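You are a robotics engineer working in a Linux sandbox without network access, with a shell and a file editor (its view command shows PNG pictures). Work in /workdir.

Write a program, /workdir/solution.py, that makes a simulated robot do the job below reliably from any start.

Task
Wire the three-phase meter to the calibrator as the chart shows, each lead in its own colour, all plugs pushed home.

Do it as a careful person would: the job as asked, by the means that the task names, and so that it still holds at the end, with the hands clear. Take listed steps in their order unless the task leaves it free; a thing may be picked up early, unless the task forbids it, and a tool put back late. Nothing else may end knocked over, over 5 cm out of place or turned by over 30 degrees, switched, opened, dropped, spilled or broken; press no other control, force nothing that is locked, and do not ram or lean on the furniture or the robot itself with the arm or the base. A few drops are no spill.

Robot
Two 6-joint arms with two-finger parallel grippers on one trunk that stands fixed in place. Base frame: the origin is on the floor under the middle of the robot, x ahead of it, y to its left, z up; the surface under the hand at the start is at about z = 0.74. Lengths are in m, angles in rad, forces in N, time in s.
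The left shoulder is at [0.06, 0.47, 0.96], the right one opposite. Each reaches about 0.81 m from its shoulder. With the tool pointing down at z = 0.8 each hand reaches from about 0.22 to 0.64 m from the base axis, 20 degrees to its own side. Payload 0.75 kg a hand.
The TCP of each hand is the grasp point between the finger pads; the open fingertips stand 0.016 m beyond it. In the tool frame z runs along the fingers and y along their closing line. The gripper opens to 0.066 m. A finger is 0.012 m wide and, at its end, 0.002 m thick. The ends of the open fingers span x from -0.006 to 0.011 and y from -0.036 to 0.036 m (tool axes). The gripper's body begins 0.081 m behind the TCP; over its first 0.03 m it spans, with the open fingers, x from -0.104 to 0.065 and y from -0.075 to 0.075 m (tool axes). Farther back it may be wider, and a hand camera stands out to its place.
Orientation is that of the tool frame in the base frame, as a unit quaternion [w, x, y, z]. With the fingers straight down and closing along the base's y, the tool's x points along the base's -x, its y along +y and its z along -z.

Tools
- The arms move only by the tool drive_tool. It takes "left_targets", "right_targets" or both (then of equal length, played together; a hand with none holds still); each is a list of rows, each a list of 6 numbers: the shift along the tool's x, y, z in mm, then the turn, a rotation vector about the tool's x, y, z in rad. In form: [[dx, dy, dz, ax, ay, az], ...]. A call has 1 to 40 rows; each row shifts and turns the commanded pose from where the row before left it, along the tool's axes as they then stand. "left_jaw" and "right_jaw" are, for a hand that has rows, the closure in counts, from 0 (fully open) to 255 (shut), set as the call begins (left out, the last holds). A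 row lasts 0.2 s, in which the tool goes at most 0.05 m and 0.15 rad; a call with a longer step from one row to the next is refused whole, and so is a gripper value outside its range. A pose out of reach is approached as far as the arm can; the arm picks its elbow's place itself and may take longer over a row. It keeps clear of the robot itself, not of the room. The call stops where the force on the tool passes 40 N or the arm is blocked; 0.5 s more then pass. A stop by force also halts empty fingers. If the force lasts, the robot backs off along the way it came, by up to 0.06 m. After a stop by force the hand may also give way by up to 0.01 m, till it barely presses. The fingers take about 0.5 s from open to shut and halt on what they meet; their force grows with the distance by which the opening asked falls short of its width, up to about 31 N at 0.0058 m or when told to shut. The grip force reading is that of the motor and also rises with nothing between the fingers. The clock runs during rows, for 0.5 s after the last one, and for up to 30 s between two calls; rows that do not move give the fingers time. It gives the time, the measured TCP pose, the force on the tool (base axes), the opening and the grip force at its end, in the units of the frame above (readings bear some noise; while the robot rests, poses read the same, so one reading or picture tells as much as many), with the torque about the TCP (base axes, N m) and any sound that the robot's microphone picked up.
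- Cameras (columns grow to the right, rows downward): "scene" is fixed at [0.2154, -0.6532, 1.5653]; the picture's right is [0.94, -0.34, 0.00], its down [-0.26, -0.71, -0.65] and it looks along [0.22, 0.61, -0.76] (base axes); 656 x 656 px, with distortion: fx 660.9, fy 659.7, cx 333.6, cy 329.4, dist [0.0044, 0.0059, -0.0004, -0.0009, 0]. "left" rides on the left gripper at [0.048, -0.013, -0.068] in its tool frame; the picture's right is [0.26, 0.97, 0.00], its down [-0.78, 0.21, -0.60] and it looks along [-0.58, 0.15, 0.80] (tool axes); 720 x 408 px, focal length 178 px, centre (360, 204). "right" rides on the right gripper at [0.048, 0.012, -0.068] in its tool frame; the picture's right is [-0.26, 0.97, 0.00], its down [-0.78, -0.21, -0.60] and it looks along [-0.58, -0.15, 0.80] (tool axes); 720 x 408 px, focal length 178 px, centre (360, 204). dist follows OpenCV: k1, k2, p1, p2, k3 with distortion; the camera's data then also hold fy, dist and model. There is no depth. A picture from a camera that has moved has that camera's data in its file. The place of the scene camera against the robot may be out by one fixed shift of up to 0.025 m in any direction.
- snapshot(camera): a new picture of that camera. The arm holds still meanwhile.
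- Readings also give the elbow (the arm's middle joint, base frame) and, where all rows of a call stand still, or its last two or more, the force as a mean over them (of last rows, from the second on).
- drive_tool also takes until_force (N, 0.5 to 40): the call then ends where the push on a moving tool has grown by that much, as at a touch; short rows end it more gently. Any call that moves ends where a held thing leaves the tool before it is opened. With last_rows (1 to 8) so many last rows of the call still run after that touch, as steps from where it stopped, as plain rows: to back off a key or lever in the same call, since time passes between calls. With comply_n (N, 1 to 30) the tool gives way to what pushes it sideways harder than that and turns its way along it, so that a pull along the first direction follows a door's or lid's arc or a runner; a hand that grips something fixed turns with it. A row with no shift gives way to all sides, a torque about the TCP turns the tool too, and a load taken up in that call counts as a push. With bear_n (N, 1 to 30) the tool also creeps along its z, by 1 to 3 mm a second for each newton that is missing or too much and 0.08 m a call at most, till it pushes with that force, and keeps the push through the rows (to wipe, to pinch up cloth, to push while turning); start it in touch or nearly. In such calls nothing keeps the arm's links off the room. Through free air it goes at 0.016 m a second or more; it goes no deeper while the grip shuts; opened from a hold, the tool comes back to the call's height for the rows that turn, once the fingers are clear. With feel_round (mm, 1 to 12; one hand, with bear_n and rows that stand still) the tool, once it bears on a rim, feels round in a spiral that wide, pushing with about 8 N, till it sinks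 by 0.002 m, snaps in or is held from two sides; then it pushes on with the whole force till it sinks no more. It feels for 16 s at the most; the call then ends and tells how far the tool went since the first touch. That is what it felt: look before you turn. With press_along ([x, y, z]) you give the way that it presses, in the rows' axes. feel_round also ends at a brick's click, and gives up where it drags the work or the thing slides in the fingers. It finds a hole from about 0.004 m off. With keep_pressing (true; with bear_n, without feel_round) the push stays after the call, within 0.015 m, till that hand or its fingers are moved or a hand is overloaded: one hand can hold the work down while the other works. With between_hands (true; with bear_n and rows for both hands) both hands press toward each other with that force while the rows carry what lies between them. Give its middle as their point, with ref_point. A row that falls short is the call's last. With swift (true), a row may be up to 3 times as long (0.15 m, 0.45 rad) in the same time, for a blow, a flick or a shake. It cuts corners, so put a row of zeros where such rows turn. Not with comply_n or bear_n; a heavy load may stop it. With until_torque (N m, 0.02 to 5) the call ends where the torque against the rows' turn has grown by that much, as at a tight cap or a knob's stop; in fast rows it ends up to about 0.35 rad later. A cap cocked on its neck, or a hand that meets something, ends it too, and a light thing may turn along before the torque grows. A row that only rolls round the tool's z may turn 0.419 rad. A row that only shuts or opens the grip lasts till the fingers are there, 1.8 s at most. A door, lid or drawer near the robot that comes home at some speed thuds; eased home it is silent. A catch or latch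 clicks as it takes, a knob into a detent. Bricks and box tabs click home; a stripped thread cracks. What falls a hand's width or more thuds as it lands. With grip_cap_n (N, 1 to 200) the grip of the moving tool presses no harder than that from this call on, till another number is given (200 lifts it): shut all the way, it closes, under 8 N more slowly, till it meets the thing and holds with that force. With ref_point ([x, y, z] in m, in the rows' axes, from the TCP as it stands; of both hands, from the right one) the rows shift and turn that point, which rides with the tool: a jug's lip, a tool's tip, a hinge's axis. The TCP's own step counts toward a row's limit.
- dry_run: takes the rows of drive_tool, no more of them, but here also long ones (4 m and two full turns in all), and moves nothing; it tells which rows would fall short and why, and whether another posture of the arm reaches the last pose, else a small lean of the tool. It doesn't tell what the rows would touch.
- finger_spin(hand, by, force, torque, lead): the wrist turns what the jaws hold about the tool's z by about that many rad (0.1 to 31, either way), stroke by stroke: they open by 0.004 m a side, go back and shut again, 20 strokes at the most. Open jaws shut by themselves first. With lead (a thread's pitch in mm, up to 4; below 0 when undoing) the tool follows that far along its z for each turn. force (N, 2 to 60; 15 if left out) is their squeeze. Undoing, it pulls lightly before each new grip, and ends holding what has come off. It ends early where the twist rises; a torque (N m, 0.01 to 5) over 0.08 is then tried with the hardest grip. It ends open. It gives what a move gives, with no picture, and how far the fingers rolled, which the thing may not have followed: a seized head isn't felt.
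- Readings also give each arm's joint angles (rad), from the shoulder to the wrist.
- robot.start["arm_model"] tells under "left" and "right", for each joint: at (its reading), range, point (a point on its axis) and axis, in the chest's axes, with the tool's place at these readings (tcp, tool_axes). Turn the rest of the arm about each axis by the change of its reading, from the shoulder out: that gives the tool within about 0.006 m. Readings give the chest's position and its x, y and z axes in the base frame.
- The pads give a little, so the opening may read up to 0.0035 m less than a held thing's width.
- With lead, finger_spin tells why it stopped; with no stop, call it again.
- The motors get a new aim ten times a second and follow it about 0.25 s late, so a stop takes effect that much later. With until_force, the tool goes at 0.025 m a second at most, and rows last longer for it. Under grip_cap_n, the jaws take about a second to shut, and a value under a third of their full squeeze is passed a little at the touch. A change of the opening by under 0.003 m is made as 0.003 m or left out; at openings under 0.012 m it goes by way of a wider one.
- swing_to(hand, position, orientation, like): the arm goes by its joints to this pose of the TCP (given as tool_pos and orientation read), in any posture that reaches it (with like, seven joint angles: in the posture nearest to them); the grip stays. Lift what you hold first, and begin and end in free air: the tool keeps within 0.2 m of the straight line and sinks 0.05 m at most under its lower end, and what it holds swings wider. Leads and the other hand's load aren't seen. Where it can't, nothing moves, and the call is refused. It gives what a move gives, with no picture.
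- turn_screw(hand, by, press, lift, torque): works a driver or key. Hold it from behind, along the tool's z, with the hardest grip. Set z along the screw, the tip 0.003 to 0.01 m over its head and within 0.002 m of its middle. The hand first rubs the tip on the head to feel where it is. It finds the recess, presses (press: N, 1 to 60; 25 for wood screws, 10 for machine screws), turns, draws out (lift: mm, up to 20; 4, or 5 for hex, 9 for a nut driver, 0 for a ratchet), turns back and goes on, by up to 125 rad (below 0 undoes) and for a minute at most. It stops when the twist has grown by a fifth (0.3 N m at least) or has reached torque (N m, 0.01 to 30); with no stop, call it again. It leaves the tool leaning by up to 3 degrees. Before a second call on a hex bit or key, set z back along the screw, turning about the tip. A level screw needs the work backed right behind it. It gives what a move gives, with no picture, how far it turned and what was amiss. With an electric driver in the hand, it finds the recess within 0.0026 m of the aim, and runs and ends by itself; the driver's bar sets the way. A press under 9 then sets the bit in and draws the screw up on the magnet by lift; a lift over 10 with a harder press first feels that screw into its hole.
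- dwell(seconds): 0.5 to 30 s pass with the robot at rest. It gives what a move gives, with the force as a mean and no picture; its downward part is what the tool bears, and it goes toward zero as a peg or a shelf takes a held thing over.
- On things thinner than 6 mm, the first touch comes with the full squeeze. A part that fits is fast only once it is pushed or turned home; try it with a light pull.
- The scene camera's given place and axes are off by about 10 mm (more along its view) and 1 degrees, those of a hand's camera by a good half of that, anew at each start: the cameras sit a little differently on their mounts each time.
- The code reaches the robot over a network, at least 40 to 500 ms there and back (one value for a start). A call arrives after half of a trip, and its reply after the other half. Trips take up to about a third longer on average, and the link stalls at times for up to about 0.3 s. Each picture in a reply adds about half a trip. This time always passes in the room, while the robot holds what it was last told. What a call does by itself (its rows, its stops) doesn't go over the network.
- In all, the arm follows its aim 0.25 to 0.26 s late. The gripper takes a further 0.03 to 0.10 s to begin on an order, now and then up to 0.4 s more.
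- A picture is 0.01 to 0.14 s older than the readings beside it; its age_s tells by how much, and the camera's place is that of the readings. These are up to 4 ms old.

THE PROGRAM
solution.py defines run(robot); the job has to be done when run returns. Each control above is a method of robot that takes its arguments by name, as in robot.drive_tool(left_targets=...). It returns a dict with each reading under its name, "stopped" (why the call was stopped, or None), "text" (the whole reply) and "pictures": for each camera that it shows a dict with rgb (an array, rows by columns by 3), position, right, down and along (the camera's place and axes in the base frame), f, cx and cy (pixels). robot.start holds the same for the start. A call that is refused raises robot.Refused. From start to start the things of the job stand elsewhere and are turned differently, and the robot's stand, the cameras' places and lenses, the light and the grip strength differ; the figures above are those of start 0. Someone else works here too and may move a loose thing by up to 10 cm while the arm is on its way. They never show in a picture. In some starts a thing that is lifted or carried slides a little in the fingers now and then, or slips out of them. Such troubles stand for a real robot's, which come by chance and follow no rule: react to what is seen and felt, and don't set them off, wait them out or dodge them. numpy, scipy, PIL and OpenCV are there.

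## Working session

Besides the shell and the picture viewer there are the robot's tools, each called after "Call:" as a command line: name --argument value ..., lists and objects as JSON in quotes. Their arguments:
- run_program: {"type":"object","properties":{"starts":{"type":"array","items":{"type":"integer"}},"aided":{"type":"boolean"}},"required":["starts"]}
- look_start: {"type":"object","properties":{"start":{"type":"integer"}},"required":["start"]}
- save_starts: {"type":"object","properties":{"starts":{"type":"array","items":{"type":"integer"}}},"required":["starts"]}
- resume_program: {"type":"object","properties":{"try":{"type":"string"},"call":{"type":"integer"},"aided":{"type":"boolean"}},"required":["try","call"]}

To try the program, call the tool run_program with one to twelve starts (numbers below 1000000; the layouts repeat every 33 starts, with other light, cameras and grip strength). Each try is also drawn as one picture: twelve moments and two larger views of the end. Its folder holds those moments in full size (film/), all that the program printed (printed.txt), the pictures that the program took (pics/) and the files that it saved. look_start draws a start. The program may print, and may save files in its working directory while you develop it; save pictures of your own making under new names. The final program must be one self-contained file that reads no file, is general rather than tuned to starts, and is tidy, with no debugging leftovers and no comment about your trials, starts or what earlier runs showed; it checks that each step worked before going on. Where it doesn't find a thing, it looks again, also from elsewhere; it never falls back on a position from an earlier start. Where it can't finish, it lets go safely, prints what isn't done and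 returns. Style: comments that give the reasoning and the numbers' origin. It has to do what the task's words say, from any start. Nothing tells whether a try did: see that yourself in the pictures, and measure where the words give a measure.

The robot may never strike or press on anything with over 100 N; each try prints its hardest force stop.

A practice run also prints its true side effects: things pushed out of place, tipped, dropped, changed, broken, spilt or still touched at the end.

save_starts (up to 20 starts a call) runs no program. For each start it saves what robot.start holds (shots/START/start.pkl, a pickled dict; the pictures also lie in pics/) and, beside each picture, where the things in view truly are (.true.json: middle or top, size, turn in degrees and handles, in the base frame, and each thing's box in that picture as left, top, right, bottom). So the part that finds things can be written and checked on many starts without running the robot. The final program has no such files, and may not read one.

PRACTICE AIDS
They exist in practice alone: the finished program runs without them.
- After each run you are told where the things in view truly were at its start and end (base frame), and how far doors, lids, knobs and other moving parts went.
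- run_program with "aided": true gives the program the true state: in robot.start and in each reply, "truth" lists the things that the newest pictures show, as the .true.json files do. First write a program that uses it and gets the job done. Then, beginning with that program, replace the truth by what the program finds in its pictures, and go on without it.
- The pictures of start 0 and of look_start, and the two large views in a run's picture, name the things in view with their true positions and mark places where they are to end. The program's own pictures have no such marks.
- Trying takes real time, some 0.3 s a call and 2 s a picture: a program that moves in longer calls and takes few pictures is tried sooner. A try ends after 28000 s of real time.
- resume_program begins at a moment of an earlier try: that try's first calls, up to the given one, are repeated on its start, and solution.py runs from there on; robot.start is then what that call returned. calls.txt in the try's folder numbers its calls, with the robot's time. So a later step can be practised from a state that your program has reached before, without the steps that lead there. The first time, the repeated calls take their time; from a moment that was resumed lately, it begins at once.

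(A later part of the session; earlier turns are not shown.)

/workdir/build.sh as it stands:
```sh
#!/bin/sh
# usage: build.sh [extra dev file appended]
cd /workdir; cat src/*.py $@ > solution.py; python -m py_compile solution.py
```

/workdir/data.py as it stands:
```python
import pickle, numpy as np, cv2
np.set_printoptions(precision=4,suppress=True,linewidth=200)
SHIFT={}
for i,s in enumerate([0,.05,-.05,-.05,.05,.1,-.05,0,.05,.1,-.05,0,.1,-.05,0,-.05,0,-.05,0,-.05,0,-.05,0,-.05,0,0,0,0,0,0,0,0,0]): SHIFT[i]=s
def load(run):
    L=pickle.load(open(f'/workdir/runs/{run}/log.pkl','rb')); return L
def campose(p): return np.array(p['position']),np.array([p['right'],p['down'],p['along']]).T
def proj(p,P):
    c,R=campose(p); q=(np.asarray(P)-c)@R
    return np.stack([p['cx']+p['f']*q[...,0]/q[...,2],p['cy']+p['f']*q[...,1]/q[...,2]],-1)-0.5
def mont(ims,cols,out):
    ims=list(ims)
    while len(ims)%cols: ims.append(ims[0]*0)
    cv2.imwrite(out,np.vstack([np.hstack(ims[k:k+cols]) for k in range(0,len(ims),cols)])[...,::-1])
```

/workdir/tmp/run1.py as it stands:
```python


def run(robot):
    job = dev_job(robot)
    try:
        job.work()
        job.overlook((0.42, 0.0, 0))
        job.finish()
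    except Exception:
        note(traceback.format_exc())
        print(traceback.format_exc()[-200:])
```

```bash
cd /workdir && cat src/30_arm.py src/40_rings.py
```

```text
# ------------------------------------------------------------- arm kinematics

MOVING = [0, 1, 3, 4, 5, 6]     # the readings list seven joints; the third is fixed


class Chain:
    """Kinematics of one arm from robot.start["arm_model"]."""

    def __init__(self, model, chest):
        self.at = np.array(model["at"])[MOVING]
        self.limits = np.array(model["range"])[MOVING]
        self.points = apply(chest, np.array(model["point"])[MOVING])
        axes = np.array(model["axis"])[MOVING] @ chest[:3, :3].T
        self.axes = axes / np.linalg.norm(axes, axis=1)[:, None]
        self.skew = np.array([np.cross(np.eye(3), axis) for axis in self.axes])
        self.tool = chest @ frame(model["tcp"], turn(turn_of(np.array(model["tool_axes"]).T)))

    def forward(self, q, jacobian=False):
        a = (q - self.at)[:, None, None]
        turns = np.eye(3) + np.sin(a) * self.skew + (1 - np.cos(a)) * self.skew @ self.skew
        R, t, axes, points = np.eye(3), np.zeros(3), [], []
        for axis, point, Q in zip(self.axes, self.points, turns):
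            axes.append(R @ axis)
            points.append(R @ point + t)
            R, t = R @ Q, t + R @ (point - Q @ point)
        T = frame(t, R) @ self.tool
        if not jacobian:
            return T
        return T, np.vstack([np.cross(axes, T[:3, 3] - points).T, np.transpose(axes)])

    def joints(self, target, q):
        """The joint angles nearest to q that give this pose, and whether they truly do."""
        q = np.array(q, float)
        for _ in range(40):
            T, J = self.forward(q, True)
            error = np.r_[target[:3, 3] - T[:3, 3], turn_of(target[:3, :3] @ T[:3, :3].T)]
            if np.abs(error).max() < 1e-5:
                return q, bool(((q > self.limits[:, 0]) & (q < self.limits[:, 1])).all())
            step = np.linalg.solve(J.T @ J + 1e-5 * np.eye(6), J.T @ error)
            q += step / max(1, np.abs(step).max() / 0.3)
        return q, False


class Arm:
    """One arm with its camera. All poses are true ones, in the room, unless called read."""

    # Expected sizes of what the readings don't tell: the joints' zeros, the place of the arm's
    # foot, the place of the hand on its flange and the pose of the camera on the hand.
    SPREAD = np.r_[0.02, 0.01, 0.01, [0.04] * 3, [5 * MM] * 3, [MM] * 3, [6 * MM] * 3, [0.009] * 3]
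    # How far each joint's aim must lead before friction lets it move (rad, measured, rounded down).
    PLAY = np.array([4.5, 12, 6, 2, 2, 4]) * 1e-3
    # N m per rad that each joint falls short of its aim (measured).
    STIFFNESS = np.array([77.0, 230, 230, 55, 90, 30])

    def __init__(self, robot, name):
        self.robot, self.name, self.side = robot, name, SIDE[name]
        start = robot.start
        self.chain = Chain(start["arm_model"][name],
                           frame(start["chest position"], np.array(start["chest axes"]).T))
        self.errors = np.zeros(len(self.SPREAD))
        self.sag = np.zeros(6)          # where the joints rest, friction aside, against their aim
        self.lead = np.zeros(6)
        self.snapped = False            # whether a plug was heard to snap home
        self.take(start)
        self.aim, self.q_aim, self.q_rest = self.read, self.q, self.q
        self.nominal = inverse(self.read) @ camera_frame(start["pictures"][name])

    def take(self, reply):
        self.snapped |= "snap" in reply["text"].partition("heard")[2]
        w, x, y, z = reply[self.name + "_orientation"]
        self.read = frame(reply[self.name + "_tool_pos"], Rotation.from_quat([x, y, z, w]).as_matrix())
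        self.q = self.chain.joints(self.read, np.array(reply[self.name + "_joint angles"])[MOVING])[0]
        self.gap = reply[self.name + "_grip_width"]
        self.force = np.array(reply.get(self.name + "_mean force", reply[self.name + "_wrist_force"]))

    def pose(self, q=None, errors=None):
        e = self.errors if errors is None else errors
        return frame(e[6:9]) @ self.chain.forward((self.q if q is None else q) + e[:6]) @ frame(e[9:12])

    def mount(self, errors=None):
        return nudge(self.nominal, (self.errors if errors is None else errors)[12:])

    def joints_for(self, pose, near=None):
        e = self.errors
        q, reached = self.chain.joints(frame(-e[6:9]) @ pose @ frame(-e[9:12]),
                                       (self.q if near is None else near) + e[:6])
        return q - e[:6], reached

    def ease(self, pose):
        """How freely the arm can move at a pose: 0.08 at best, 0 when stretched or out of reach."""
        q, reached = self.joints_for(pose, self.q_rest)
        if not reached or q[4] < 0:     # past the straight wrist it would have to flip over
            return 0.0
        J = self.chain.forward(q, True)[1] * np.repeat([1, 0.25], 3)[:, None]
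        return np.linalg.svd(J, compute_uv=False)[-1]

    def look(self):
        return self.shot(self.robot.snapshot(camera=self.name)["pictures"][self.name])

    def shot(self, picture):
        q = self.chain.joints(camera_frame(picture) @ inverse(self.nominal), self.q)[0]
        return Shot(picture, self, q)

    def drive(self, aims, gap=None):
        """Lead the arm's aim through these joint angles, one row each, and set the fingers."""
        jaw = {} if gap is None else {self.name + "_jaw": int(round(255 * (1 - gap / OPEN)))}
        rows = []
        for q in aims:
            step = inverse(self.aim) @ self.chain.forward(q)
            # A row may go 0.05 m and 0.15 rad at most.
            parts = 1 + int(max(np.linalg.norm(step[:3, 3]) / 0.045, np.linalg.norm(turn_of(step[:3, :3])) / 0.135))
            for self.q_aim in np.linspace(self.q_aim, q, parts + 1)[1:]:
                step = inverse(self.aim) @ self.chain.forward(self.q_aim)
                rows.append(np.r_[step[:3, 3] / MM, turn_of(step[:3, :3])].tolist())
                self.aim = self.chain.forward(self.q_aim)
        for k in range(0, len(rows), 40):
            reply = self.robot.drive_tool(**{self.name + "_targets": rows[k:k + 40]}, **jaw)
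            self.take(reply)
            if reply["stopped"]:
                self.aim, self.q_aim = self.read, self.q     # a stop drops the rest of the aim
                raise Trouble(f"the {self.name} arm was stopped: {reply['stopped']}")

    def move(self, *poses, gap=None, stride=30 * MM, learn=True):
        """Go in straight lines through these poses, at most stride a row, and end slowly, since
        a quick stop overshoots. Each joint's aim leads by its play in the way that it turns."""
        path = [self.q]
        for pose in straight([self.pose(), *poses], stride):
            q, reached = self.joints_for(pose, path[-1])
            if not reached or np.abs(q - path[-1]).max() > 0.6:
                raise Trouble(f"the {self.name} arm can't reach {pose[:3, 3].round(3)}")
            path.append(q)
        path = np.array(path)
        aims = []
        for before, q in zip(path, path[1:]):
            self.lead = np.clip(self.lead + (q - before) / 0.004, -1, 1)
            aims.append(q + self.lead * self.PLAY - self.sag)
        self.drive(aims, gap)
        if learn:
            self.sag += 0.45 * (self.q - path[-1])      # under half, as the aim jitters by a millimetre

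    def set_fingers(self, gap):
        self.drive([self.q_aim] * 3, gap)

    def press(self, pose, force, rows, sway=()):
        """Aim for a pose, and past it by as much as it takes to bear on it with this force;
        then, bearing on, sway through some poses near it."""
        q = self.joints_for(pose)[0]
        torque = self.chain.forward(q, True)[1][:3].T @ force
        past = self.lead * self.PLAY - self.sag + torque / self.STIFFNESS
        self.drive([*np.linspace(self.q_aim, q + past, rows + 1)[1:],
                    *(self.joints_for(other, q)[0] + past for other in sway), *[q + past] * 3])

    def sparing(self, force):
        """This level force, with as much across it as keeps the first joint within the 8.6 N m
        that it gives before the arm counts as blocked."""
        lever = self.chain.forward(self.q, True)[1][:3, 0]
        across = np.cross(UP, force)
        excess = lever @ force - np.clip(lever @ force, -8.6, 8.6)
        return force - across * excess / (lever @ across) if excess else force

    def relax(self):
        """Stop bearing on anything, where the hand is."""
        self.lead[:] = 0
        self.press(self.pose(), np.zeros(3), 4)


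def camera_frame(picture):
    axes = np.array([picture["right"], picture["down"], picture["along"]]).T
    return frame(picture["position"], turn(turn_of(axes)))


def straight(poses, stride):
    """Poses a row apart along straight lines; a turn of 1 rad counts as 0.25 m. The rows
    shrink toward the end by halves, down to 2.5 mm."""
    steps = [(b[:3, 3] - a[:3, 3], turn_of(b[:3, :3] @ a[:3, :3].T)) for a, b in zip(poses, poses[1:])]
    run = np.cumsum([0] + [max(np.linalg.norm(d), 0.25 * np.linalg.norm(w), 1e-6) for d, w in steps])
    left, row = [0.0], 2.5 * MM
    while left[-1] + row < run[-1]:
        left.append(left[-1] + row)
        row = min(2 * row, stride)
    for s in run[-1] - np.array(left[::-1]):
        k = min(np.searchsorted(run, s), len(steps)) - 1
        t = (s - run[k]) / (run[k + 1] - run[k])
        yield frame(poses[k][:3, 3] + t * steps[k][0], turn(t * steps[k][1]) @ poses[k][:3, :3])


def hand_at(position, tilt=0.0, yaw=0.0, roll=0.0):
    """A hand pose: fingers down, tipped forward by tilt, rolled about the way ahead, then
    turned about the vertical (degrees)."""
    axes = Rotation.from_euler("ZXY", [yaw, roll, -tilt], degrees=True).as_matrix()
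    return frame(position, axes @ np.diag([-1.0, 1.0, -1.0]))


# ---------------------------------------------------------------- the sockets
# A unit's frame: origin amid its socket row, x into the unit, y to the left, z up.
# Sizes as measured on the units.

PITCH, RING, HOLE = 32 * MM, 8.8 * MM, 2.3 * MM
SOCKETS = np.array([[0, (2.5 - k) * PITCH, 0] for k in range(6)])
SOCKET_HEIGHT = 36 * MM         # over the mat
TABLE = 0.74                    # roughly, as the robot's description gives it
CALIBRATOR, METER = 0, 1
CASES = [box((0, 110), (-102, 102), (-36, top)) for top in (54, 35)]


def find_rows(shot):
    """Rows of six socket rings in a picture: (whether the panel is light, their pixels)."""
    # Seen by a level camera that looks along x, rings on an upright panel are circles.
    focal = 200.0
    y, z = np.meshgrid(np.arange(420, -420, -1) / focal, np.arange(20, -230, -1) / focal)
    uv = shot.pixels(shot.camera[:3, 3] + np.stack([np.ones_like(y), y, z], -1))
    level = sample(shot.rgb, uv)
    radii = 5 * 1.12 ** np.arange(9)
    scores = roundness(level, shot.inside(uv), [((r, 0.65), (r * HOLE / RING, 0.35)) for r in radii])
    score, size = np.max(scores, 0), radii[np.argmax(scores, 0)]
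    rows, cols = np.nonzero((score > 0.25) & (score == cv2.dilate(score, np.ones((11, 11)))))
    spots, sizes = np.c_[cols, rows].astype(float), size[rows, cols]
    found = []
    for a, b in itertools.permutations(range(len(spots)), 2):
        step = spots[b] - spots[a]
        if abs(step[1]) > 0.25 * step[0] or not 0.7 < step[0] / sizes[a] * RING / PITCH < 1.4:
            continue
        row = [a, b]
        while len(row) < 6:
            step = spots[row[-1]] - spots[row[-2]]
            miss = np.linalg.norm((spots - spots[row[-1]] - step) * [1, 1.5], axis=1)
            if miss.min() > 0.14 * step[0]:
                break
            row.append(int(np.argmin(miss)))
        if len(row) == 6:
            between = sample(level, (spots[row[1:]] + spots[row[:-1]]) / 2).mean()
            ring = sample(level, spots[row] + sizes[row, None] * [0, 0.65]).mean()
            found.append((score[rows[row], cols[row]].mean(), between > ring, uv[rows[row], cols[row]]))
    return [(bool(light), uv) for _, light, uv in sorted(found, key=lambda row: -row[0])]


def measure_ring(shot, socket, reach):
    """The pixel of a socket's middle, sought within reach of its frame, and how clear it is.

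    The panel is redrawn as seen from the front. Round the true middle the colours fall into
    concentric zones, so the share of their variance that such zones explain peaks there."""
    cell = 0.5 * MM
    half, span = 23, int(reach / cell) + 1
    y, z = np.meshgrid(*[np.arange(half + span, -half - span - 1, -1) * cell] * 2)
    points = apply(socket, np.stack([0 * y, y, z], -1))
    seen = shot.visible(points, 0.7 * MM).astype(np.float32)
    if seen.sum() < 300:
        return None, 0.0
    patch = sample(shot.rgb, shot.pixels(points))
    patch = (patch - patch[seen > 0].mean(0)) * seen[..., None]
    r = np.hypot(*np.mgrid[-half:half + 1, -half:half + 1]) * cell
    bounds = [-MM, HOLE - 0.5 * MM, HOLE + 0.3 * MM, 3.6 * MM, RING - 1.3 * MM, RING - 0.4 * MM,
              RING + 0.4 * MM, RING + 1.2 * MM, RING + 2.4 * MM]
    discs = [np.clip((b - r) / cell + 0.5, 0, 1).astype(np.float32) for b in bounds]

    def sums(image, kernel):
        return cv2.filter2D(image, -1, kernel)[half:-half, half:-half]

    count, explained = sums(seen, discs[-1]) + 1e-3, 0
    for inner, outer in zip(discs, discs[1:]):
        explained = explained + (sums(patch, outer - inner) ** 2).sum(2) / (sums(seen, outer - inner) + 1)
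    mean = (sums(patch, discs[-1]) ** 2).sum(2) / count
    share = (explained - mean) / (sums((patch ** 2).sum(2), discs[-1]) - mean + 30 * count)
    share *= count > 0.6 * discs[-1].sum()
    best = peak(share)
    if best is None or count[tuple(best.round().astype(int))] < 0.66 * discs[-1].sum():
        return None, 0.0
    dz, dy = (span - best) * cell
    return shot.pixels(apply(socket, [0, dy, dz])), float(share.max())


class Bench:
    """Where the two units stand. Their socket rings also serve to calibrate the arms: the
    readings are up to 25 mm off, but by the same joint and camera errors all through the job."""

    def __init__(self):
        self.places = {}        # unit: x, y, z, heading
        self.rings = {}         # shot: units, socket numbers and pixels of the rings in it
        self.fingers = {}       # arm: what find_fingers gave

    def unit(self, unit, place=None):
        place = self.places[unit] if place is None else place
        return frame(place[:3], turn([0, 0, place[3]]))

    def socket(self, unit, number):
        return self.unit(unit) @ frame(SOCKETS[number])

    @property
    def mat(self):
        return np.mean([place[2] for place in self.places.values()]) - SOCKET_HEIGHT

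    @property
    def middle(self):
        """A frame on the mat, between the two panels."""
        place = np.mean(list(self.places.values()), 0) - [0, 0, SOCKET_HEIGHT, 0]
        return self.unit(None, place)

    def cases(self):
        return [apply(self.unit(unit), CASES[unit]) for unit in self.places]

    def in_sight(self, shot, points, margin):
        seen = shot.visible(points, margin)
        for case in self.cases():
            seen &= ~crosses(faces(case) - [0, 0, 0, margin], shot.camera[:3, 3], points)
        return seen

    def discover(self, shot):
        """Takes note of the socket rows in a picture; tells whether there were any."""
        found = {}
        for light, uv in find_rows(shot):
            ahead = shot.camera[:3, 3] + 0.2 * shot.rays(uv.mean(0))

            def misfit(d):
                return (shot.pixels(apply(self.unit(None, np.r_[ahead, 0] + d), SOCKETS)) - uv).ravel()

            d = solve(misfit, [0.2, 0.2, 0.2, 0.3], doubt=30)
            # The chart's dots form rows too, but higher up and about twice as far apart.
            place = np.r_[ahead, 0] + d
            if abs(place[2] - TABLE - SOCKET_HEIGHT) < 45 * MM and np.abs(misfit(d)).max() < 5:
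                unit = CALIBRATOR if light else METER
                found.setdefault(unit, uv)
                self.places.setdefault(unit, place)
        if found:
            self.rings[shot] = (np.repeat(list(found), 6), np.tile(range(6), len(found)),
                                np.vstack(list(found.values())))
        return bool(found)

    def rings_in(self, shot, reach):
        """Units, socket numbers and pixels of the rings within reach of where they should show."""
        found = []
        for unit, number in itertools.product(self.places, range(6)):
            socket = self.socket(unit, number)
            eye = apply(inverse(socket), shot.camera[:3, 3])
            # A ring that is far off or seen at a glancing angle is under three pixels wide.
            if -eye[0] / (eye @ eye) * shot.f * RING > 3 and shot.visible(socket[None, :3, 3] - [MM, 0, 0])[0]:
                uv, clear = measure_ring(shot, socket, reach)
                if clear > 0.55:
                    found.append((unit, number, uv))
        return tuple(np.array(column) for column in zip(*found))

    def measure(self, shot, reach):
        """Takes note of a picture's rings for the next adjustment."""
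        self.rings[shot] = self.rings_in(shot, reach)
        if not self.rings[shot]:
            del self.rings[shot]

    def track(self, shot, unit):
        """Follows a unit that has slid a little; returns how many of its free rings were seen."""
        rings = [(number, uv) for seen, number, uv in zip(*self.rings_in(shot, 8 * MM)) if seen == unit]
        if not rings:
            return 0
        numbers, uv = (np.array(column) for column in zip(*rings))

        def misfit(d):
            return shot.pixels(apply(self.unit(unit, self.places[unit] + d), SOCKETS[numbers])) - uv

        d = solve(lambda d: misfit(d).ravel() / 0.4, [2 * MM, 2 * MM, 0.05 * MM, 0.015])
        agree = (np.abs(misfit(d)).max(1) < 1).sum()
        note("track", unit, numbers, d * 1000, np.abs(misfit(d)).max(1))
        if agree > len(rings) / 2:
            self.places[unit] = self.places[unit] + d
        return agree

    def adjust(self):
        """Fits the arms' errors and the units' places to all rings and fingertips seen."""
        arms, units = list(self.fingers), list(self.places)
        size = len(Arm.SPREAD)

        def unpack(x):
            errors = dict(zip(arms, x[:size * len(arms)].reshape(-1, size)))
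            return errors, {u: self.places[u] + d for u, d in zip(units, x[size * len(arms):].reshape(-1, 4))}

        def ring_misfits(errors, places):
            points = np.zeros((2, 6, 3))
            for unit in units:
                points[unit] = apply(self.unit(unit, places[unit]), SOCKETS)
            mounts = {arm: arm.mount(errors[arm]) for arm in arms}
            return [(shot.pixels(points[unit, number], shot.arm.pose(shot.joints, errors[shot.arm])
                                 @ mounts[shot.arm]) - uv).ravel()
                    for shot, (unit, number, uv) in self.rings.items()]

        def misfit(x):
            errors, places = unpack(x)
            # Rings are good to 0.3 px; the fingers' edge points share the errors of their model.
            return np.concatenate([r / 0.3 for r in ring_misfits(errors, places)]
                                  + [self.fingers[arm](arm.mount(errors[arm])) / 1.0 for arm in arms])

        x = np.r_[np.ravel([arm.errors for arm in arms]), np.zeros(4 * len(units))]
        spread = np.r_[np.tile(Arm.SPREAD, len(arms)), np.tile([0.1, 0.1, 0.1, 0.3], len(units))]
        errors, self.places = unpack(solve(misfit, spread, x, rounds=12))
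        for arm in arms:
            arm.errors = errors[arm]
        for shot in self.rings:
            shot.locate()
        return dict(zip(self.rings, ring_misfits(errors, self.places)))
```

```bash
cd /workdir && cat src/50_chart.py src/60_plugs.py src/70_plan.py; cat summ.py
```

```text
# ------------------------------------------------------- colours and the chart

HUES = ("red", "yellow", "green", "blue")
COLOURS = HUES + ("white", "black")


def paint(rgb, grey, colour):
    """How much of a lead's colour a pixel has: about 0 for the grey given, 1 for the lead.

    Hues go by saturation (0.4 to 0.6 on the leads), which shade leaves alone. White and black
    go by brightness: they are about twice and half as bright as the mat."""
    r, g, b = np.moveaxis((rgb + 8) / (grey + 8), -1, 0).astype(np.float32)
    high, low = np.maximum(np.maximum(r, g), b), np.minimum(np.minimum(r, g), b)
    if colour == "white":
        return np.clip(np.log(low) / 0.6, -1, 1.2)
    if colour == "black":
        return np.clip(-np.log(high) / 0.6, -0.5, 2)
    lead, usual = {"red": (r - g - np.abs(g - b) / 2, 0.6), "yellow": (np.minimum(r, g) - b, 0.6),
                   "green": (g - np.maximum(r, b), 0.45), "blue": (b - np.maximum(r, g), 0.4)}[colour]
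    return np.clip(lead / (high + 0.1) / usual, 0, 1.3)


def name_colour(rgb, paper):
    hue = max(HUES, key=lambda colour: paint(rgb, paper, colour))
    if paint(rgb, paper, hue) > 0.4:
        return hue
    return "black" if paint(rgb, paper, "black") > 1 else "white"


def read_chart(shot, bench):
    """For each colour, its socket on the calibrator and on the meter; None if that isn't clear.

    The chart draws each lead as a line in its colour, from a dot in the upper row (the
    calibrator's sockets) to one in the lower row (the meter's). It leans back by 30 degrees
    behind the units, with dots of 9 mm radius 64 mm apart; the search leaves room round that."""
    board = bench.middle @ frame((0.125, 0, 0), turn([0, np.radians(30), 0]))
    y, z = np.meshgrid(np.arange(300, -300, -1) * MM, np.arange(300, 30, -1) * MM)
    points = apply(board, np.stack([0 * y, y, z], -1))
    image, seen = sample(shot.rgb, shot.pixels(points)), bench.in_sight(shot, points, 0.0)
    dots = roundness(image, seen, [((radius, 1),) for radius in (7.5, 8.5, 9.5)]).max(0)
    near = np.clip(cv2.dilate(dots, np.ones((5, 5))), 0, 0.6)
    pitches = np.arange(52, 76, 0.5)
    scores = np.array([sum(np.roll(near, -round(k * pitch), 1) for k in range(6)) for pitch in pitches])
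    rows = []
    for _ in range(2):
        p, i, j = np.unravel_index(np.argmax(scores), scores.shape)
        columns = (j + np.arange(6) * pitches[p]).round().astype(int)
        if scores[p, i, j] < 6 * 0.4 or columns[-1] >= image.shape[1] or not seen[i, columns].all():
            return None
        paper = np.median(image[i, columns[0]:columns[-1]], 0)
        spots = cv2.blur(image, (5, 5))[i, columns]
        rows.append((i, [name_colour(spot, paper) for spot in spots]))
        scores[:, max(i - 40, 0):i + 40] = 0
    (_, upper), (_, lower) = sorted(rows)
    if not set(upper) == set(lower) == set(COLOURS):
        return None
    return {colour: (upper.index(colour), lower.index(colour)) for colour in upper}


# ------------------------------------------------------------------ the plugs
# A plug's frame: origin amid its body, x toward the pin. Sizes as measured on the plugs.

THICK, FRONT, TIP, TAIL = 13 * MM, 14.5 * MM, 30 * MM, -27 * MM


def prism(x0, x1, half, radius):
    """A length of square section with rounded corners (round if radius is half); mm."""
    section = [(np.sign(c) * (half - radius) + radius * c, np.sign(s) * (half - radius) + radius * s)
               for a in np.radians(np.arange(11.25, 360, 22.5)) for c, s in [(np.cos(a), np.sin(a))]]
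    return MM * np.array([(x, y, z) for x in (x0, x1) for y, z in section])


# The body, the three steps of the boot and the first bit of cable; the bare pin has no colour.
PLUG = [prism(-14.4, 14.4, 6.35, 3), prism(-19.1, -14.4, 4, 4), prism(-23.5, -19.1, 3.6, 3.6),
        prism(-26.8, -23.5, 3, 3), prism(-35, -26.8, 1.9, 1.9)]
# By how many pixels a plug's colour bleeds over its edge.
BLEED = {"red": 0.5, "yellow": 1.0, "green": 0.5, "blue": 0.7, "white": 0.4, "black": -0.1}
# How far off a plug that lies flat may be from where it was found: shifts, then turns.
FLAT = [3 * MM, 3 * MM, 0.7 * MM, 0.05, 0.04, 0.15]
# How far the table's top reaches, from the middle between the panels: x, then y.
MAT = ((-0.255, 0.18), (-0.42, 0.42))


class Sight:
    """One picture, searched for the plugs of one colour."""

    def __init__(self, shot, bench, colour):
        self.shot, self.bench, self.colour = shot, bench, colour
        eye = shot.camera[:3, 3]
        rays = shot.rays(np.mgrid[4:shot.rgb.shape[1]:8, 4:shot.rgb.shape[0]:8].reshape(2, -1).T)
        ground = eye + rays * (eye[2] - bench.mat) / np.maximum(-rays[:, 2:], 1e-3)
        x, y, _ = apply(inverse(bench.middle), ground).T
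        on_mat = (x > -0.22) & (x < 0.07) & (np.abs(y) < 0.4) & bench.in_sight(shot, ground, 2 * MM)
        if on_mat.sum() < 20:
            raise Trouble("the picture shows no mat")
        self.grey = np.median(sample(shot.rgb, shot.pixels(ground[on_mat])), 0)
        self.paint, self.blurred = paint(shot.rgb, self.grey, colour), {}

    def outline(self, pose, spacing):
        """The visible outline of a plug: points in its own frame, normals in the picture, and
        the share of the whole outline that they make up."""
        shot = self.shot
        if apply(inverse(shot.camera), pose[:3, 3])[2] < 40 * MM or not shot.inside(shot.pixels(pose[:3, 3])):
            return np.zeros((0, 3)), np.zeros((0, 2)), 0.0
        points, normal, _ = shot.outline([apply(pose, solid) for solid in PLUG], spacing)
        local = apply(inverse(pose), points)
        real = local[:, 0] > -34 * MM       # the cable goes on
        keep = real & shot.visible(points, 0.5 * MM)
        if self.colour == "black":          # no contrast against a finger
            keep &= shot.visible(shot.camera[:3, 3] + 0.3 * shot.rays(shot.pixels(points) + 3 * normal))
        return local[keep], normal[keep], keep.sum() / max(real.sum(), 1)

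    def scale(self, pose):
        """Pixels to a millimetre at a plug."""
        return self.shot.f * MM / max(apply(inverse(self.shot.camera), pose[:3, 3])[2], 0.03)

    def contrast(self, pose, shifts):
        """For each shift of a pose, how much the colour falls off across the plug's outline."""
        scale = self.scale(pose)
        blur = max(round(3 * 0.7 * scale) / 3, 0.5)
        if blur not in self.blurred:
            self.blurred[blur] = cv2.GaussianBlur(self.paint, (0, 0), blur)
        local, normal, _ = self.outline(pose, max(2 * scale, 1.5))
        if len(local) < 9:
            return np.zeros(len(shifts))
        uv = self.shot.pixels(apply(pose, local + shifts[:, None]))
        inside, outside = (sample(self.blurred[blur], uv + way * max(1.5 * scale, 1.2) * normal) for way in (-1, 1))
        return (inside - outside).clip(-1, 0.6).mean(1)

    def edges(self, pose, reach):
        """Finds edges within reach (mm) of a plug's outline. Returns a function of the pose that
        gives each one's misfit in units of its noise, and which of them are clear; None if too
        little of the plug is in view."""
        local, normal, share = self.outline(pose, 2)
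        if share < 0.3 or len(local) < 12:
            return None
        scale, uv = self.scale(pose), self.shot.pixels(apply(pose, local))
        offset, rise = find_edges(-self.paint, uv, normal, max(round(2 * reach * scale) / 2, 1.5))
        edge = uv + (offset[:, None] - BLEED[self.colour]) * normal
        noise = max(0.5 * reach * scale, 0.6)
        return lambda pose: ((self.shot.pixels(apply(pose, local)) - edge) * normal).sum(1) / noise, rise > 0.15

    def filled(self, pose):
        """Whether a plug at this pose would be of the right colour all along."""
        core = apply(pose, box(range(-24, 13, 2), (-1.5, 0, 1.5), [0]))
        core = core[self.shot.visible(core, 0.5 * MM)]
        return len(core) > 8 and np.percentile(sample(self.paint, self.shot.pixels(core)), 25) > 0.35

    def ground_plan(self, height):
        """The picture redrawn from above at 1 mm a cell, for things at that height over the
        mat: each cell's place, its pixel and whether it is in good view."""
        x, y = np.meshgrid(*(np.arange(a, b, MM) for a, b in MAT), indexing="ij")
        places = apply(self.bench.middle, np.stack([x, y, 0 * x + height], -1))
        some = places[::3, ::3]
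        seen = self.bench.in_sight(self.shot, some, MM)
        seen &= np.linalg.norm(some - self.shot.camera[:3, 3], axis=-1) < 0.33     # a cable is 2 px wide
        return places, self.shot.pixels(places), seen.repeat(3, 0).repeat(3, 1)[:len(x), :x.shape[1]]

    def lying(self):
        """(agreement, pose) of what may be plugs that lie on the mat, clearest first."""
        places, uv, seen = self.ground_plan(THICK / 2)
        plan = sample(self.paint, uv)
        # A plug's body is what holds a disc of 9 mm, as no cable does, but none of 35 mm.
        small, large = (cv2.morphologyEx(plan, cv2.MORPH_OPEN, cv2.getStructuringElement(cv2.MORPH_ELLIPSE, (k, k)))
                        for k in (9, 35))
        blobs = cv2.GaussianBlur((small - large) * seen * (small > 0.35), (0, 0), 5)
        found = []
        for _ in range(40):         # shadows may well outdo a black plug here
            i, j = np.unravel_index(np.argmax(blobs), blobs.shape)
            if blobs[i, j] < 0.15:
                break
            blobs[max(i - 16, 0):i + 17, max(j - 16, 0):j + 17] = 0
            poses = [frame(places[i, j], turn(a * UP)) for a in np.radians(range(0, 360, 10))]
            agree, pose = fit([self], search([self], poses, box(range(-14, 15, 2), np.arange(-6, 7, 1.5), [0])), FLAT)
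            if agree > 0.4 and self.filled(pose) and all(apart(pose, other) > 10 * MM for _, other in found):
                found.append((agree, pose))
        return sorted(found, key=first, reverse=True)

    def clutter(self):
        """From above, at 1 mm a cell: 1 where something thin lies or the mat ends, nan where unseen."""
        _, uv, seen = self.ground_plan(2 * MM)
        plan = cv2.GaussianBlur(sample(self.shot.rgb, uv), (0, 0), 1).astype(np.uint8)
        bare = cv2.medianBlur(plan, 21).astype(np.float32)
        hue = bare / self.grey
        marked = (np.abs(plan / (bare + 1) - 1).max(2) > 0.15) | (hue.max(2) > 1.2 * hue.min(2))
        return np.where(seen, marked, np.nan).astype(np.float32)


def search(sights, poses, shifts):
    """Of these poses, each with all these shifts, the one with most contrast at its outline."""
    scores = np.array([sum(sight.contrast(pose, shifts) for sight in sights) for pose in poses])
    i, j = np.unravel_index(np.argmax(scores), scores.shape)
    return poses[i] @ frame(shifts[j])


def fit(sights, pose, spread):
    """The share of a plug's outline that agrees with the pictures, and its pose refined on their
    edges. spread is how far each of its shifts and turns may plausibly go."""
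    d = np.zeros(6)
    for reach in (2.0, 1.2, 0.8):
        views = [view for view in (sight.edges(nudge(pose, d), reach) for sight in sights) if view]
        if not views:
            return 0.0, pose
        d = solve(lambda d: np.concatenate([misfit(nudge(pose, d))[clear] for misfit, clear in views]),
                  spread, d, doubt=1.0)
    pose = nudge(pose, d)
    return np.mean([np.mean(clear & (np.abs(misfit(pose)) < 1.45)) for misfit, clear in views]), pose


def locate(sights, pose):
    """(agreement, pose) of a plug in several pictures, given a pose that suits the first.

    Mostly it lies flat. On other leads it rests higher, at a slope or rolled, which the first
    picture hardly shows: such poses are tried along its line of sight."""
    eye, mat = sights[0].shot.camera[:3, 3], sights[0].bench.mat

    def at(height):
        return eye + (pose[:3, 3] - eye) * (eye[2] - mat - THICK / 2 - height) / (eye[2] - pose[2, 3])

    level = frame(at(0), turn(heading(pose) * UP))
    flat = fit(sights, search(sights, [level], box(range(-3, 4), range(-2, 3), [0])), FLAT)
    across = np.cross(level[:3, 0], eye - level[:3, 3])
    across /= np.linalg.norm(across)
    poses = [frame(at(height * MM), turn(slope * across) @ level[:3, :3] @ turn([roll, 0, 0]))
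             for height in range(0, 50, 3) for slope in np.radians(range(-30, 31, 10)) for roll in (0, np.pi / 4)]
    raised = fit(sights, search(sights, poses, box((-3, -1.5, 0, 1.5, 3), (-1, 0, 1), [0])), [3 * MM] * 3 + [0.3, 0.15, 0.15])
    note("locate", flat[0], flat[1], raised[0], raised[1])
    return raised if raised[0] > flat[0] + 0.08 else flat


# ------------------------------------------------------- choosing how to hold

GAP = 23 * MM       # leaves 4 to 5 mm both to the plug and to neighbours 28 mm away
# Above the fingers: their rail, its motor and the camera, within the bounds given for the gripper.
HOUSING = [box((-35, 35), (-75, 75), (-81, -111)), box((-104, -35), (-35, 35), (-81, -140)),
           box((35, 65), (-30, 30), (-58, -90))]
SKIN = np.unique(np.vstack([np.linspace(a, b, 9) for solid in finger_solids(GAP) + HOUSING
                            for a, b in itertools.combinations(solid, 2)]).round(4), axis=0)
PLUG_BOX = box((TAIL / MM, FRONT / MM), (-6.5, 6.5), (-6.5, 6.5))
# What stands beyond the ends of the table isn't known, so the hands keep off a wall there.
WALLS = [box((-300, 300), (side * 422, side * 700), (0, 90)) for side in (1, -1)]
FLOOR = box((-400, 400), (-700, 700), (-50, 0))


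def clearance(hand, T, corners):
    """The distance from a hand to a box whose corners are given in the frame T."""
    points = apply(inverse(T) @ hand, SKIN)
    out = np.maximum(corners.min(0) - points, points - corners.max(0))
    return (np.linalg.norm(out.clip(0), axis=1) + out.max(1).clip(None, 0)).min()


def awkwardness(arm, hand, obstacles):
    """What speaks against a pose, on a scale where 10 is fair; infinite if it is no good.
    An obstacle is a frame, a box in it, and the room that the hand had better and must leave it."""
    ease = arm.ease(hand)
    if ease < 0.04:
        return np.inf
    cost = 0.3 * abs(np.degrees(np.arcsin(hand[2, 1]))) + 600 * max(0.065 - ease, 0)
    for T, corners, wanted, least in obstacles:
        if corners is not PLUG_BOX or apart(T, hand) < 0.13:
            room = clearance(hand, T, corners)
            cost += 2 * max(wanted - room, 0) / MM if room > least else np.inf
    return cost


def hand_on(plug, tilt, roll, mat):
    """The hand round a plug on the mat: the fingertips 1.2 mm over the mat at their lowest,
    and 2 mm behind the body's middle, which keeps them off the panel later."""
    axes = hand_at((0, 0, 0), tilt, np.degrees(heading(plug)), roll)[:3, :3]
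    lowest = (np.vstack(finger_solids(GAP, [WEDGE])) @ axes[2]).min()
    floor = max(mat, plug[2, 3] - THICK / 2)
    pad = np.array([2.5 * MM, 0, 0])
    pad[2] = (lowest + THICK / 2 - 1.2 * MM - axes[2, 0] * pad[0]) / axes[2, 2]
    return frame(np.r_[apply(plug, [-2 * MM, 0, 0])[:2], floor + THICK / 2] - axes @ pad, axes)


def grip_of(hand, plug):
    """A plug's pose in the hand once the fingers have slid it to their middle and turned it flat
    between them. Rolled onto an edge by that, it stands higher."""
    sine = abs(hand[2, 1])
    local = inverse(hand) @ lifted(plug, THICK / 2 * (sine + np.sqrt(1 - sine ** 2) - 1))
    level = hand[:3, :3].T @ (hand[:3, 1] * [1, 1, 0])
    along = local[:3, 0] * [1, 0, 1] / np.hypot(local[0, 0], local[2, 0])
    return frame(local[:3, 3] - level * local[1, 3] / level[1], np.c_[along, [0, 1, 0], np.cross(along, [0, 1, 0])])


def best_hold(arm, grip, target, obstacles):
    """(awkwardness, hand) that bring a held plug to target; it may roll about its own axis."""
    hands = [target @ frame(axes=turn([roll, 0, 0])) @ inverse(grip) for roll in np.radians(range(-24, 25, 6))]
    return min(((awkwardness(arm, hand, obstacles), hand) for hand in hands), key=first)


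def best_grasp(arm, plug, target, obstacles, mat):
    """(awkwardness, hand) to take a plug up in such a way that it can be brought to target."""
    best = (np.inf, None)
    # In a narrow place one finger comes down nearer to the plug.
    asides = (0, -2.5, 2.5) if any(apart(T, plug) < 26 * MM for T, *_ in obstacles) else (0,)
    for tilt in (22, 30, 14, 4):    # at about 20 degrees the fingers' front is parallel to a panel
        hands = [(abs(aside), hand_on(plug @ frame((0, aside * MM, 0)), tilt, roll, mat))
                 for roll in range(-18, 19, 6) for aside in asides]
        cost, hand = min(((awkwardness(arm, hand, obstacles) + 2 * aside, hand) for aside, hand in hands),
                         key=first)
        cost += 0.4 * abs(tilt - 22)
        if cost < best[0] and target is not None:
            cost += best_hold(arm, grip_of(hand, plug), target, obstacles)[0]
        if cost < best[0]:
            best = (cost, hand)
    return best


def backed(hand, distance):
    """The hand drawn back along its fingers."""
    return hand @ frame((0, 0, -distance))


def lifted(hand, height):
    return frame(height * UP) @ hand
import sys,re,glob
for d in sorted(glob.glob(f'/workdir/runs/{sys.argv[1]}*')):
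    L=open(d+'/note.txt').read().split('\n'); out=[]; lev=e=None; fin=[]; ex=[]; last=False; nck=sum('checkpoint' in l for l in L); ck=0
    for l in L:
        w=l.split()
        if len(w)<3: continue
        k=w[2]
        if k=='checkpoint': ck+=1
        if k=='close': close=w[-1]; z=w[6]
        if k=='enter': e='(%s,%s)'%(w[4],w[5]); out.append('e'+e)
        if k=='push': lev=w[3]+('' if w[-1]=='True' else '!')
        if k=='examine': ex.append(w[-3][:4])
        if k=='laid': out.append('LAY')
        if k=='in' and w[4]=='2': out.append('slid?')
        if k=='judged':
            o='%s%s %s'%(w[3][:3],w[4],'?' if w[6]=='None' else '%.1f'%(float(w[6])*1000))+('' if w[5]=='True' else ' NOT')+('' if len(ex)==1 else 'x%d'%len(ex))
            fin.append(o) if ck==nck else out.append('%sN %s;'%(lev,o)); ex=[]
        if k.startswith('TROUBLE') or 'pop' in l or 'thud' in l: out.append('**'+w[0]+' '+' '.join(w[2:])[:90]+'**')
    print(d[14:],' '.join(out)); print('    final:',', '.join(fin))
```

```bash
cd /workdir && grep -h "examine" runs/027*/note.txt | awk '{print $4,$5,$(NF-2),$NF}' | sort | awk '{k=$1" "$2; a[k]=a[k]" "$3"/"substr($4,1,4)} END{for(k in a)print k,a[k]}' | sort; grep -h " ring " runs/027*/note.txt | head; grep -h "socket" runs/027*/note.txt | head -5
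```

```text
black 0  0.4219/0.52 0.4848/0.53 0.5676/0.59 0.6053/0.57 0.6351/0.60 0.6364/0.55 0.6533/0.55 0.7013/0.59 0.7042/0.55 0.7344/0.53 0.7857/0.58 0.7971/0.61
black 1  0.2192/0.28 0.25/0.27 0.2588/0.25 0.3188/0.26 0.493/0.20 0.5325/0.26 0.6452/0.27 0.6923/0.26 0.7042/0.24 0.7424/0.22 0.7424/0.26 0.7439/0.23 0.7901/0.20 0.8493/0.23
blue 0  0.7432/0 0.8219/0.39 0.8267/0.36 0.8462/0.34 0.8514/0 0.875/0.39 0.9067/0 0.925/0.36
blue 1  0.8462/0.44 0.8553/0.44 0.8939/0.43 0.9167/0.42 0.9254/0.43 0.9315/0.42 0.9552/0.44 0.9615/0.44
green 0  0.5075/0.35 0.5902/0.35 0.6061/0.43 0.75/0.37 0.7564/0 0.7568/0.36 0.7917/0.42 0.7971/0.40 0.84/0.43
green 1  0.8154/0.44 0.8267/0.44 0.8939/0.42 0.8961/0.42 0.9104/0.44 0.9155/0.37 0.9155/0.42 0.9545/0.43
red 0  0.5857/0.37 0.6486/0.39 0.7945/0.39 0.7973/0.40 0.8077/0.36 0.8082/0.37 0.8108/0.39 0.8701/0.38
red 1  0.6184/0.43 0.6618/0.42 0.7465/0.39 0.75/0.42 0.8684/0.42 0.8696/0.40 0.9254/0.40 0.9861/0.39
white 0  0.961/0 0.9677/0.39 0.9718/0.40 0.9722/0.41 0.9839/0.39 0.9867/0.41 1/0.40 1/0.41
white 1  0.9444/0.46 0.9595/0.45 0.971/0.42 1/0.42 1/0.42 1/0.44 1/0.45 1/0.46
yellow 0  0.7342/0.43 0.7778/0.36 0.8108/0.34 0.8194/0.39 0.8421/0 0.8533/0 0.8667/0 0.8767/0
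yellow 1  0.791/0.43 0.8154/0.42 0.8421/0.44 0.8873/0.44 0.8923/0.45 0.9242/0.45 0.9733/0.45 0.9859/0.43
```

```bash
cd /workdir && ./build.sh tmp/devhook.py tmp/run1.py && cat dev.py && cat v.py; df -h /workdir | tail -1; du -sh runs
```

```text
import sys, glob, types, time
from data import *
S=types.ModuleType('S'); exec(compile(''.join(open(f).read() for f in sorted(glob.glob('/workdir/src/*.py'))),'/workdir/solution.py','exec'),S.__dict__)
S.note=lambda *a,**k: NOTES.append(a)
NOTES=[]
globals().update({k:v for k,v in S.__dict__.items() if not k.startswith('__')})
GAP={'f100':.0401,'f255':0.,'xfer':.0269,'far':.013,'near':.013,'pre':.0269,'pre2':.0269,'f150':.0269}
class Fake:
    def __init__(s,start): s.start=start
def survey(run):
    L=load(run); arms={h:Arm(Fake(L[0][2]),h) for h in HANDS}; shots={h:[] for h in HANDS}
    for n,c,r in L[1:]:
        a=arms[c]; a.gap=GAP.get(n,.066); s=a.shot(r['pictures'][c]); s.name=n; s.truth=r.get('truth'); shots[c].append(s)
    return arms,shots
def calibrated(run,names=('look2','look0','look1','cal','far','near','xfer'),verbose=False):
    arms,shots=survey(run); B=Bench()
    for h in ('right','left'):
        a=arms[h]; B.fingers[a]=find_fingers(a,[s for s in shots[h] if s.name in('f100','look3','f150')])
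        use=[s for n in names for s in shots[h] if s.name==n]
        for k,s in enumerate(use):
            s.locate()
            if k==0: assert B.discover(s)
            else: B.measure(s,12*MM if k<5 else 6*MM)
            if k<5 or k==len(use)-1: B.adjust()
        for s in use: s.locate(); B.measure(s,3*MM)
        R=B.adjust(); r=np.abs(np.concatenate([v for s,v in R.items() if s.arm is a])); f=B.fingers[a](a.mount())
        if verbose: print(run,h[0],len(r)//2,'med %.2f p90 %.2f'%(np.median(r),np.percentile(r,90)),'fing %.2f'%np.median(np.abs(f)),(a.errors*1000).round(1))
    for h in HANDS:
        for s in shots[h]: s.locate()
    return arms,shots,B
def cached(run):
    try: e,pl=pickle.load(open(f'/workdir/tmp/cal_{run}.pkl','rb'))
    except FileNotFoundError:
        arms,shots,B=calibrated(run); e,pl={h:arms[h].errors for h in HANDS},B.places; pickle.dump((e,pl),open(f'/workdir/tmp/cal_{run}.pkl','wb'))
    arms,shots=survey(run); B=Bench(); B.places=pl
    for h in HANDS:
        arms[h].errors=e[h]
        for s in shots[h]: s.locate()
    return arms,shots,B
RUNS=[f'010_start{s}' for s in(1,3,5,13)]+[f'009_start{s}' for s in (1,3,5,7,13,20)]
PLUG_Y={'blue':(.311,.283),'red':(.255,.227),'green':(.199,.171),'yellow':(-.311,-.339),'white':(-.367,-.395),'black':(-.423,-.451)}
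def true_plugs(B,col):
    """initial plugs in the calibrated frame (relative to the units)"""
    if col in('blue','red','green'): T,y0=B.unit(0),.0345
    else: T,y0=B.unit(1),-.1755
    return [T@frame([.0321,y-y0-.0006,-.0295]) for y in PLUG_Y[col]]
def crop_overlay(s,poses,centre=None,half=70,sc=4,gamma=1.0,img=None,cols=[(255,0,255),(0,255,255),(255,255,0)]):
    c=s.pixels((poses[0] if centre is None else centre)[:3,3]).round().astype(int)
    im=s.rgb if img is None else np.repeat(img[...,None],3,2)
    M=np.array([[sc,0,-(c[0]-half)*sc+(sc-1)/2],[0,sc,-(c[1]-half)*sc+(sc-1)/2]],float)
    im=cv2.warpAffine(im,M,(2*half*sc,2*half*sc),flags=cv2.INTER_CUBIC)
    im=(255*(im.clip(0,255)/255)**gamma).astype(np.uint8)
    for k,P in enumerate(poses):
        pts,n,_=s.outline([apply(P,q) for q in PLUG]+[apply(P,prism(15,30,2,2))],2.5)
        for uv,v in zip(s.pixels(pts)@M[:,:2].T+M[:,2],s.visible(pts)):
            if v: cv2.circle(im,(int(round(uv[0])),int(round(uv[1]))),1,cols[k%len(cols)],-1)
    return im[::-1,::-1].copy()

def reload_shot(run, n):
    """shot n of a dev run -> (shot, bench, record)"""
    d=pickle.load(open(f'/workdir/runs/{run}/shot_{n:04d}.pkl','rb'))
    st=pickle.load(open(f'/workdir/runs/{run}/start.pkl','rb'))
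    a=Arm(Fake(st),d['hand']); a.errors=d['errors']; a.q=d['q']; a.gap=d['gap']
    B=Bench(); B.places=d['places']
    return a.shot(d['picture']),B,d
def shots_of(run):
    return [int(f[-8:-4]) for f in sorted(glob.glob(f'/workdir/runs/{run}/shot_*.pkl'))]
def save(ims,cols=None,path='/workdir/tmp/a.png'):
    import os
    if os.path.exists(path): os.remove(path)
    cols=cols or len(ims); h=max(i.shape[0] for i in ims); w=max(i.shape[1] for i in ims)
    out=np.zeros((h*-(-len(ims)//cols),w*cols,3),np.uint8)
    for k,i in enumerate(ims): out[k//cols*h:k//cols*h+i.shape[0],k%cols*w:k%cols*w+i.shape[1]]=i
    cv2.imwrite(path,out[...,::-1])

def fmt(v):
    if isinstance(v,np.ndarray) and v.shape==(4,4):
        return "<%.1f %.1f %.1f yaw %.0f up %.0f>"%(*(v[:3,3]*1000),np.degrees(heading(v)),np.degrees(np.arcsin(v[2,0])))
    return "%.2f"%v if isinstance(v,float) else str(v)
def job_of(run,n):
    s,B,d=reload_shot(run,n); J=Job.__new__(Job); J.bench=B; J.fitted=d['fitted']; J.held=d['held']; J.grip=d['grip']; J.wiring=d['wiring']; J.mistaken=[]
    return s,J,d
import sys
from dev import *
# usage: v.py run:n run:n ...   -> upright pictures
ims=[]
for a in sys.argv[1:]:
    run,n=a.split(':'); ns=shots_of(run); n=min(ns,key=lambda k:abs(k-int(n)))
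    s,B,d=reload_shot(run,n); im=s.rgb[::-1,::-1].astype(np.uint8).copy()
    cv2.putText(im,f"{run[-7:]}:{n}",(5,15),0,0.5,(255,0,255),1); ims.append(im)
save(ims,2)
/dev/vda        252G  4.1G   78G   5% /
2.5G	runs
```

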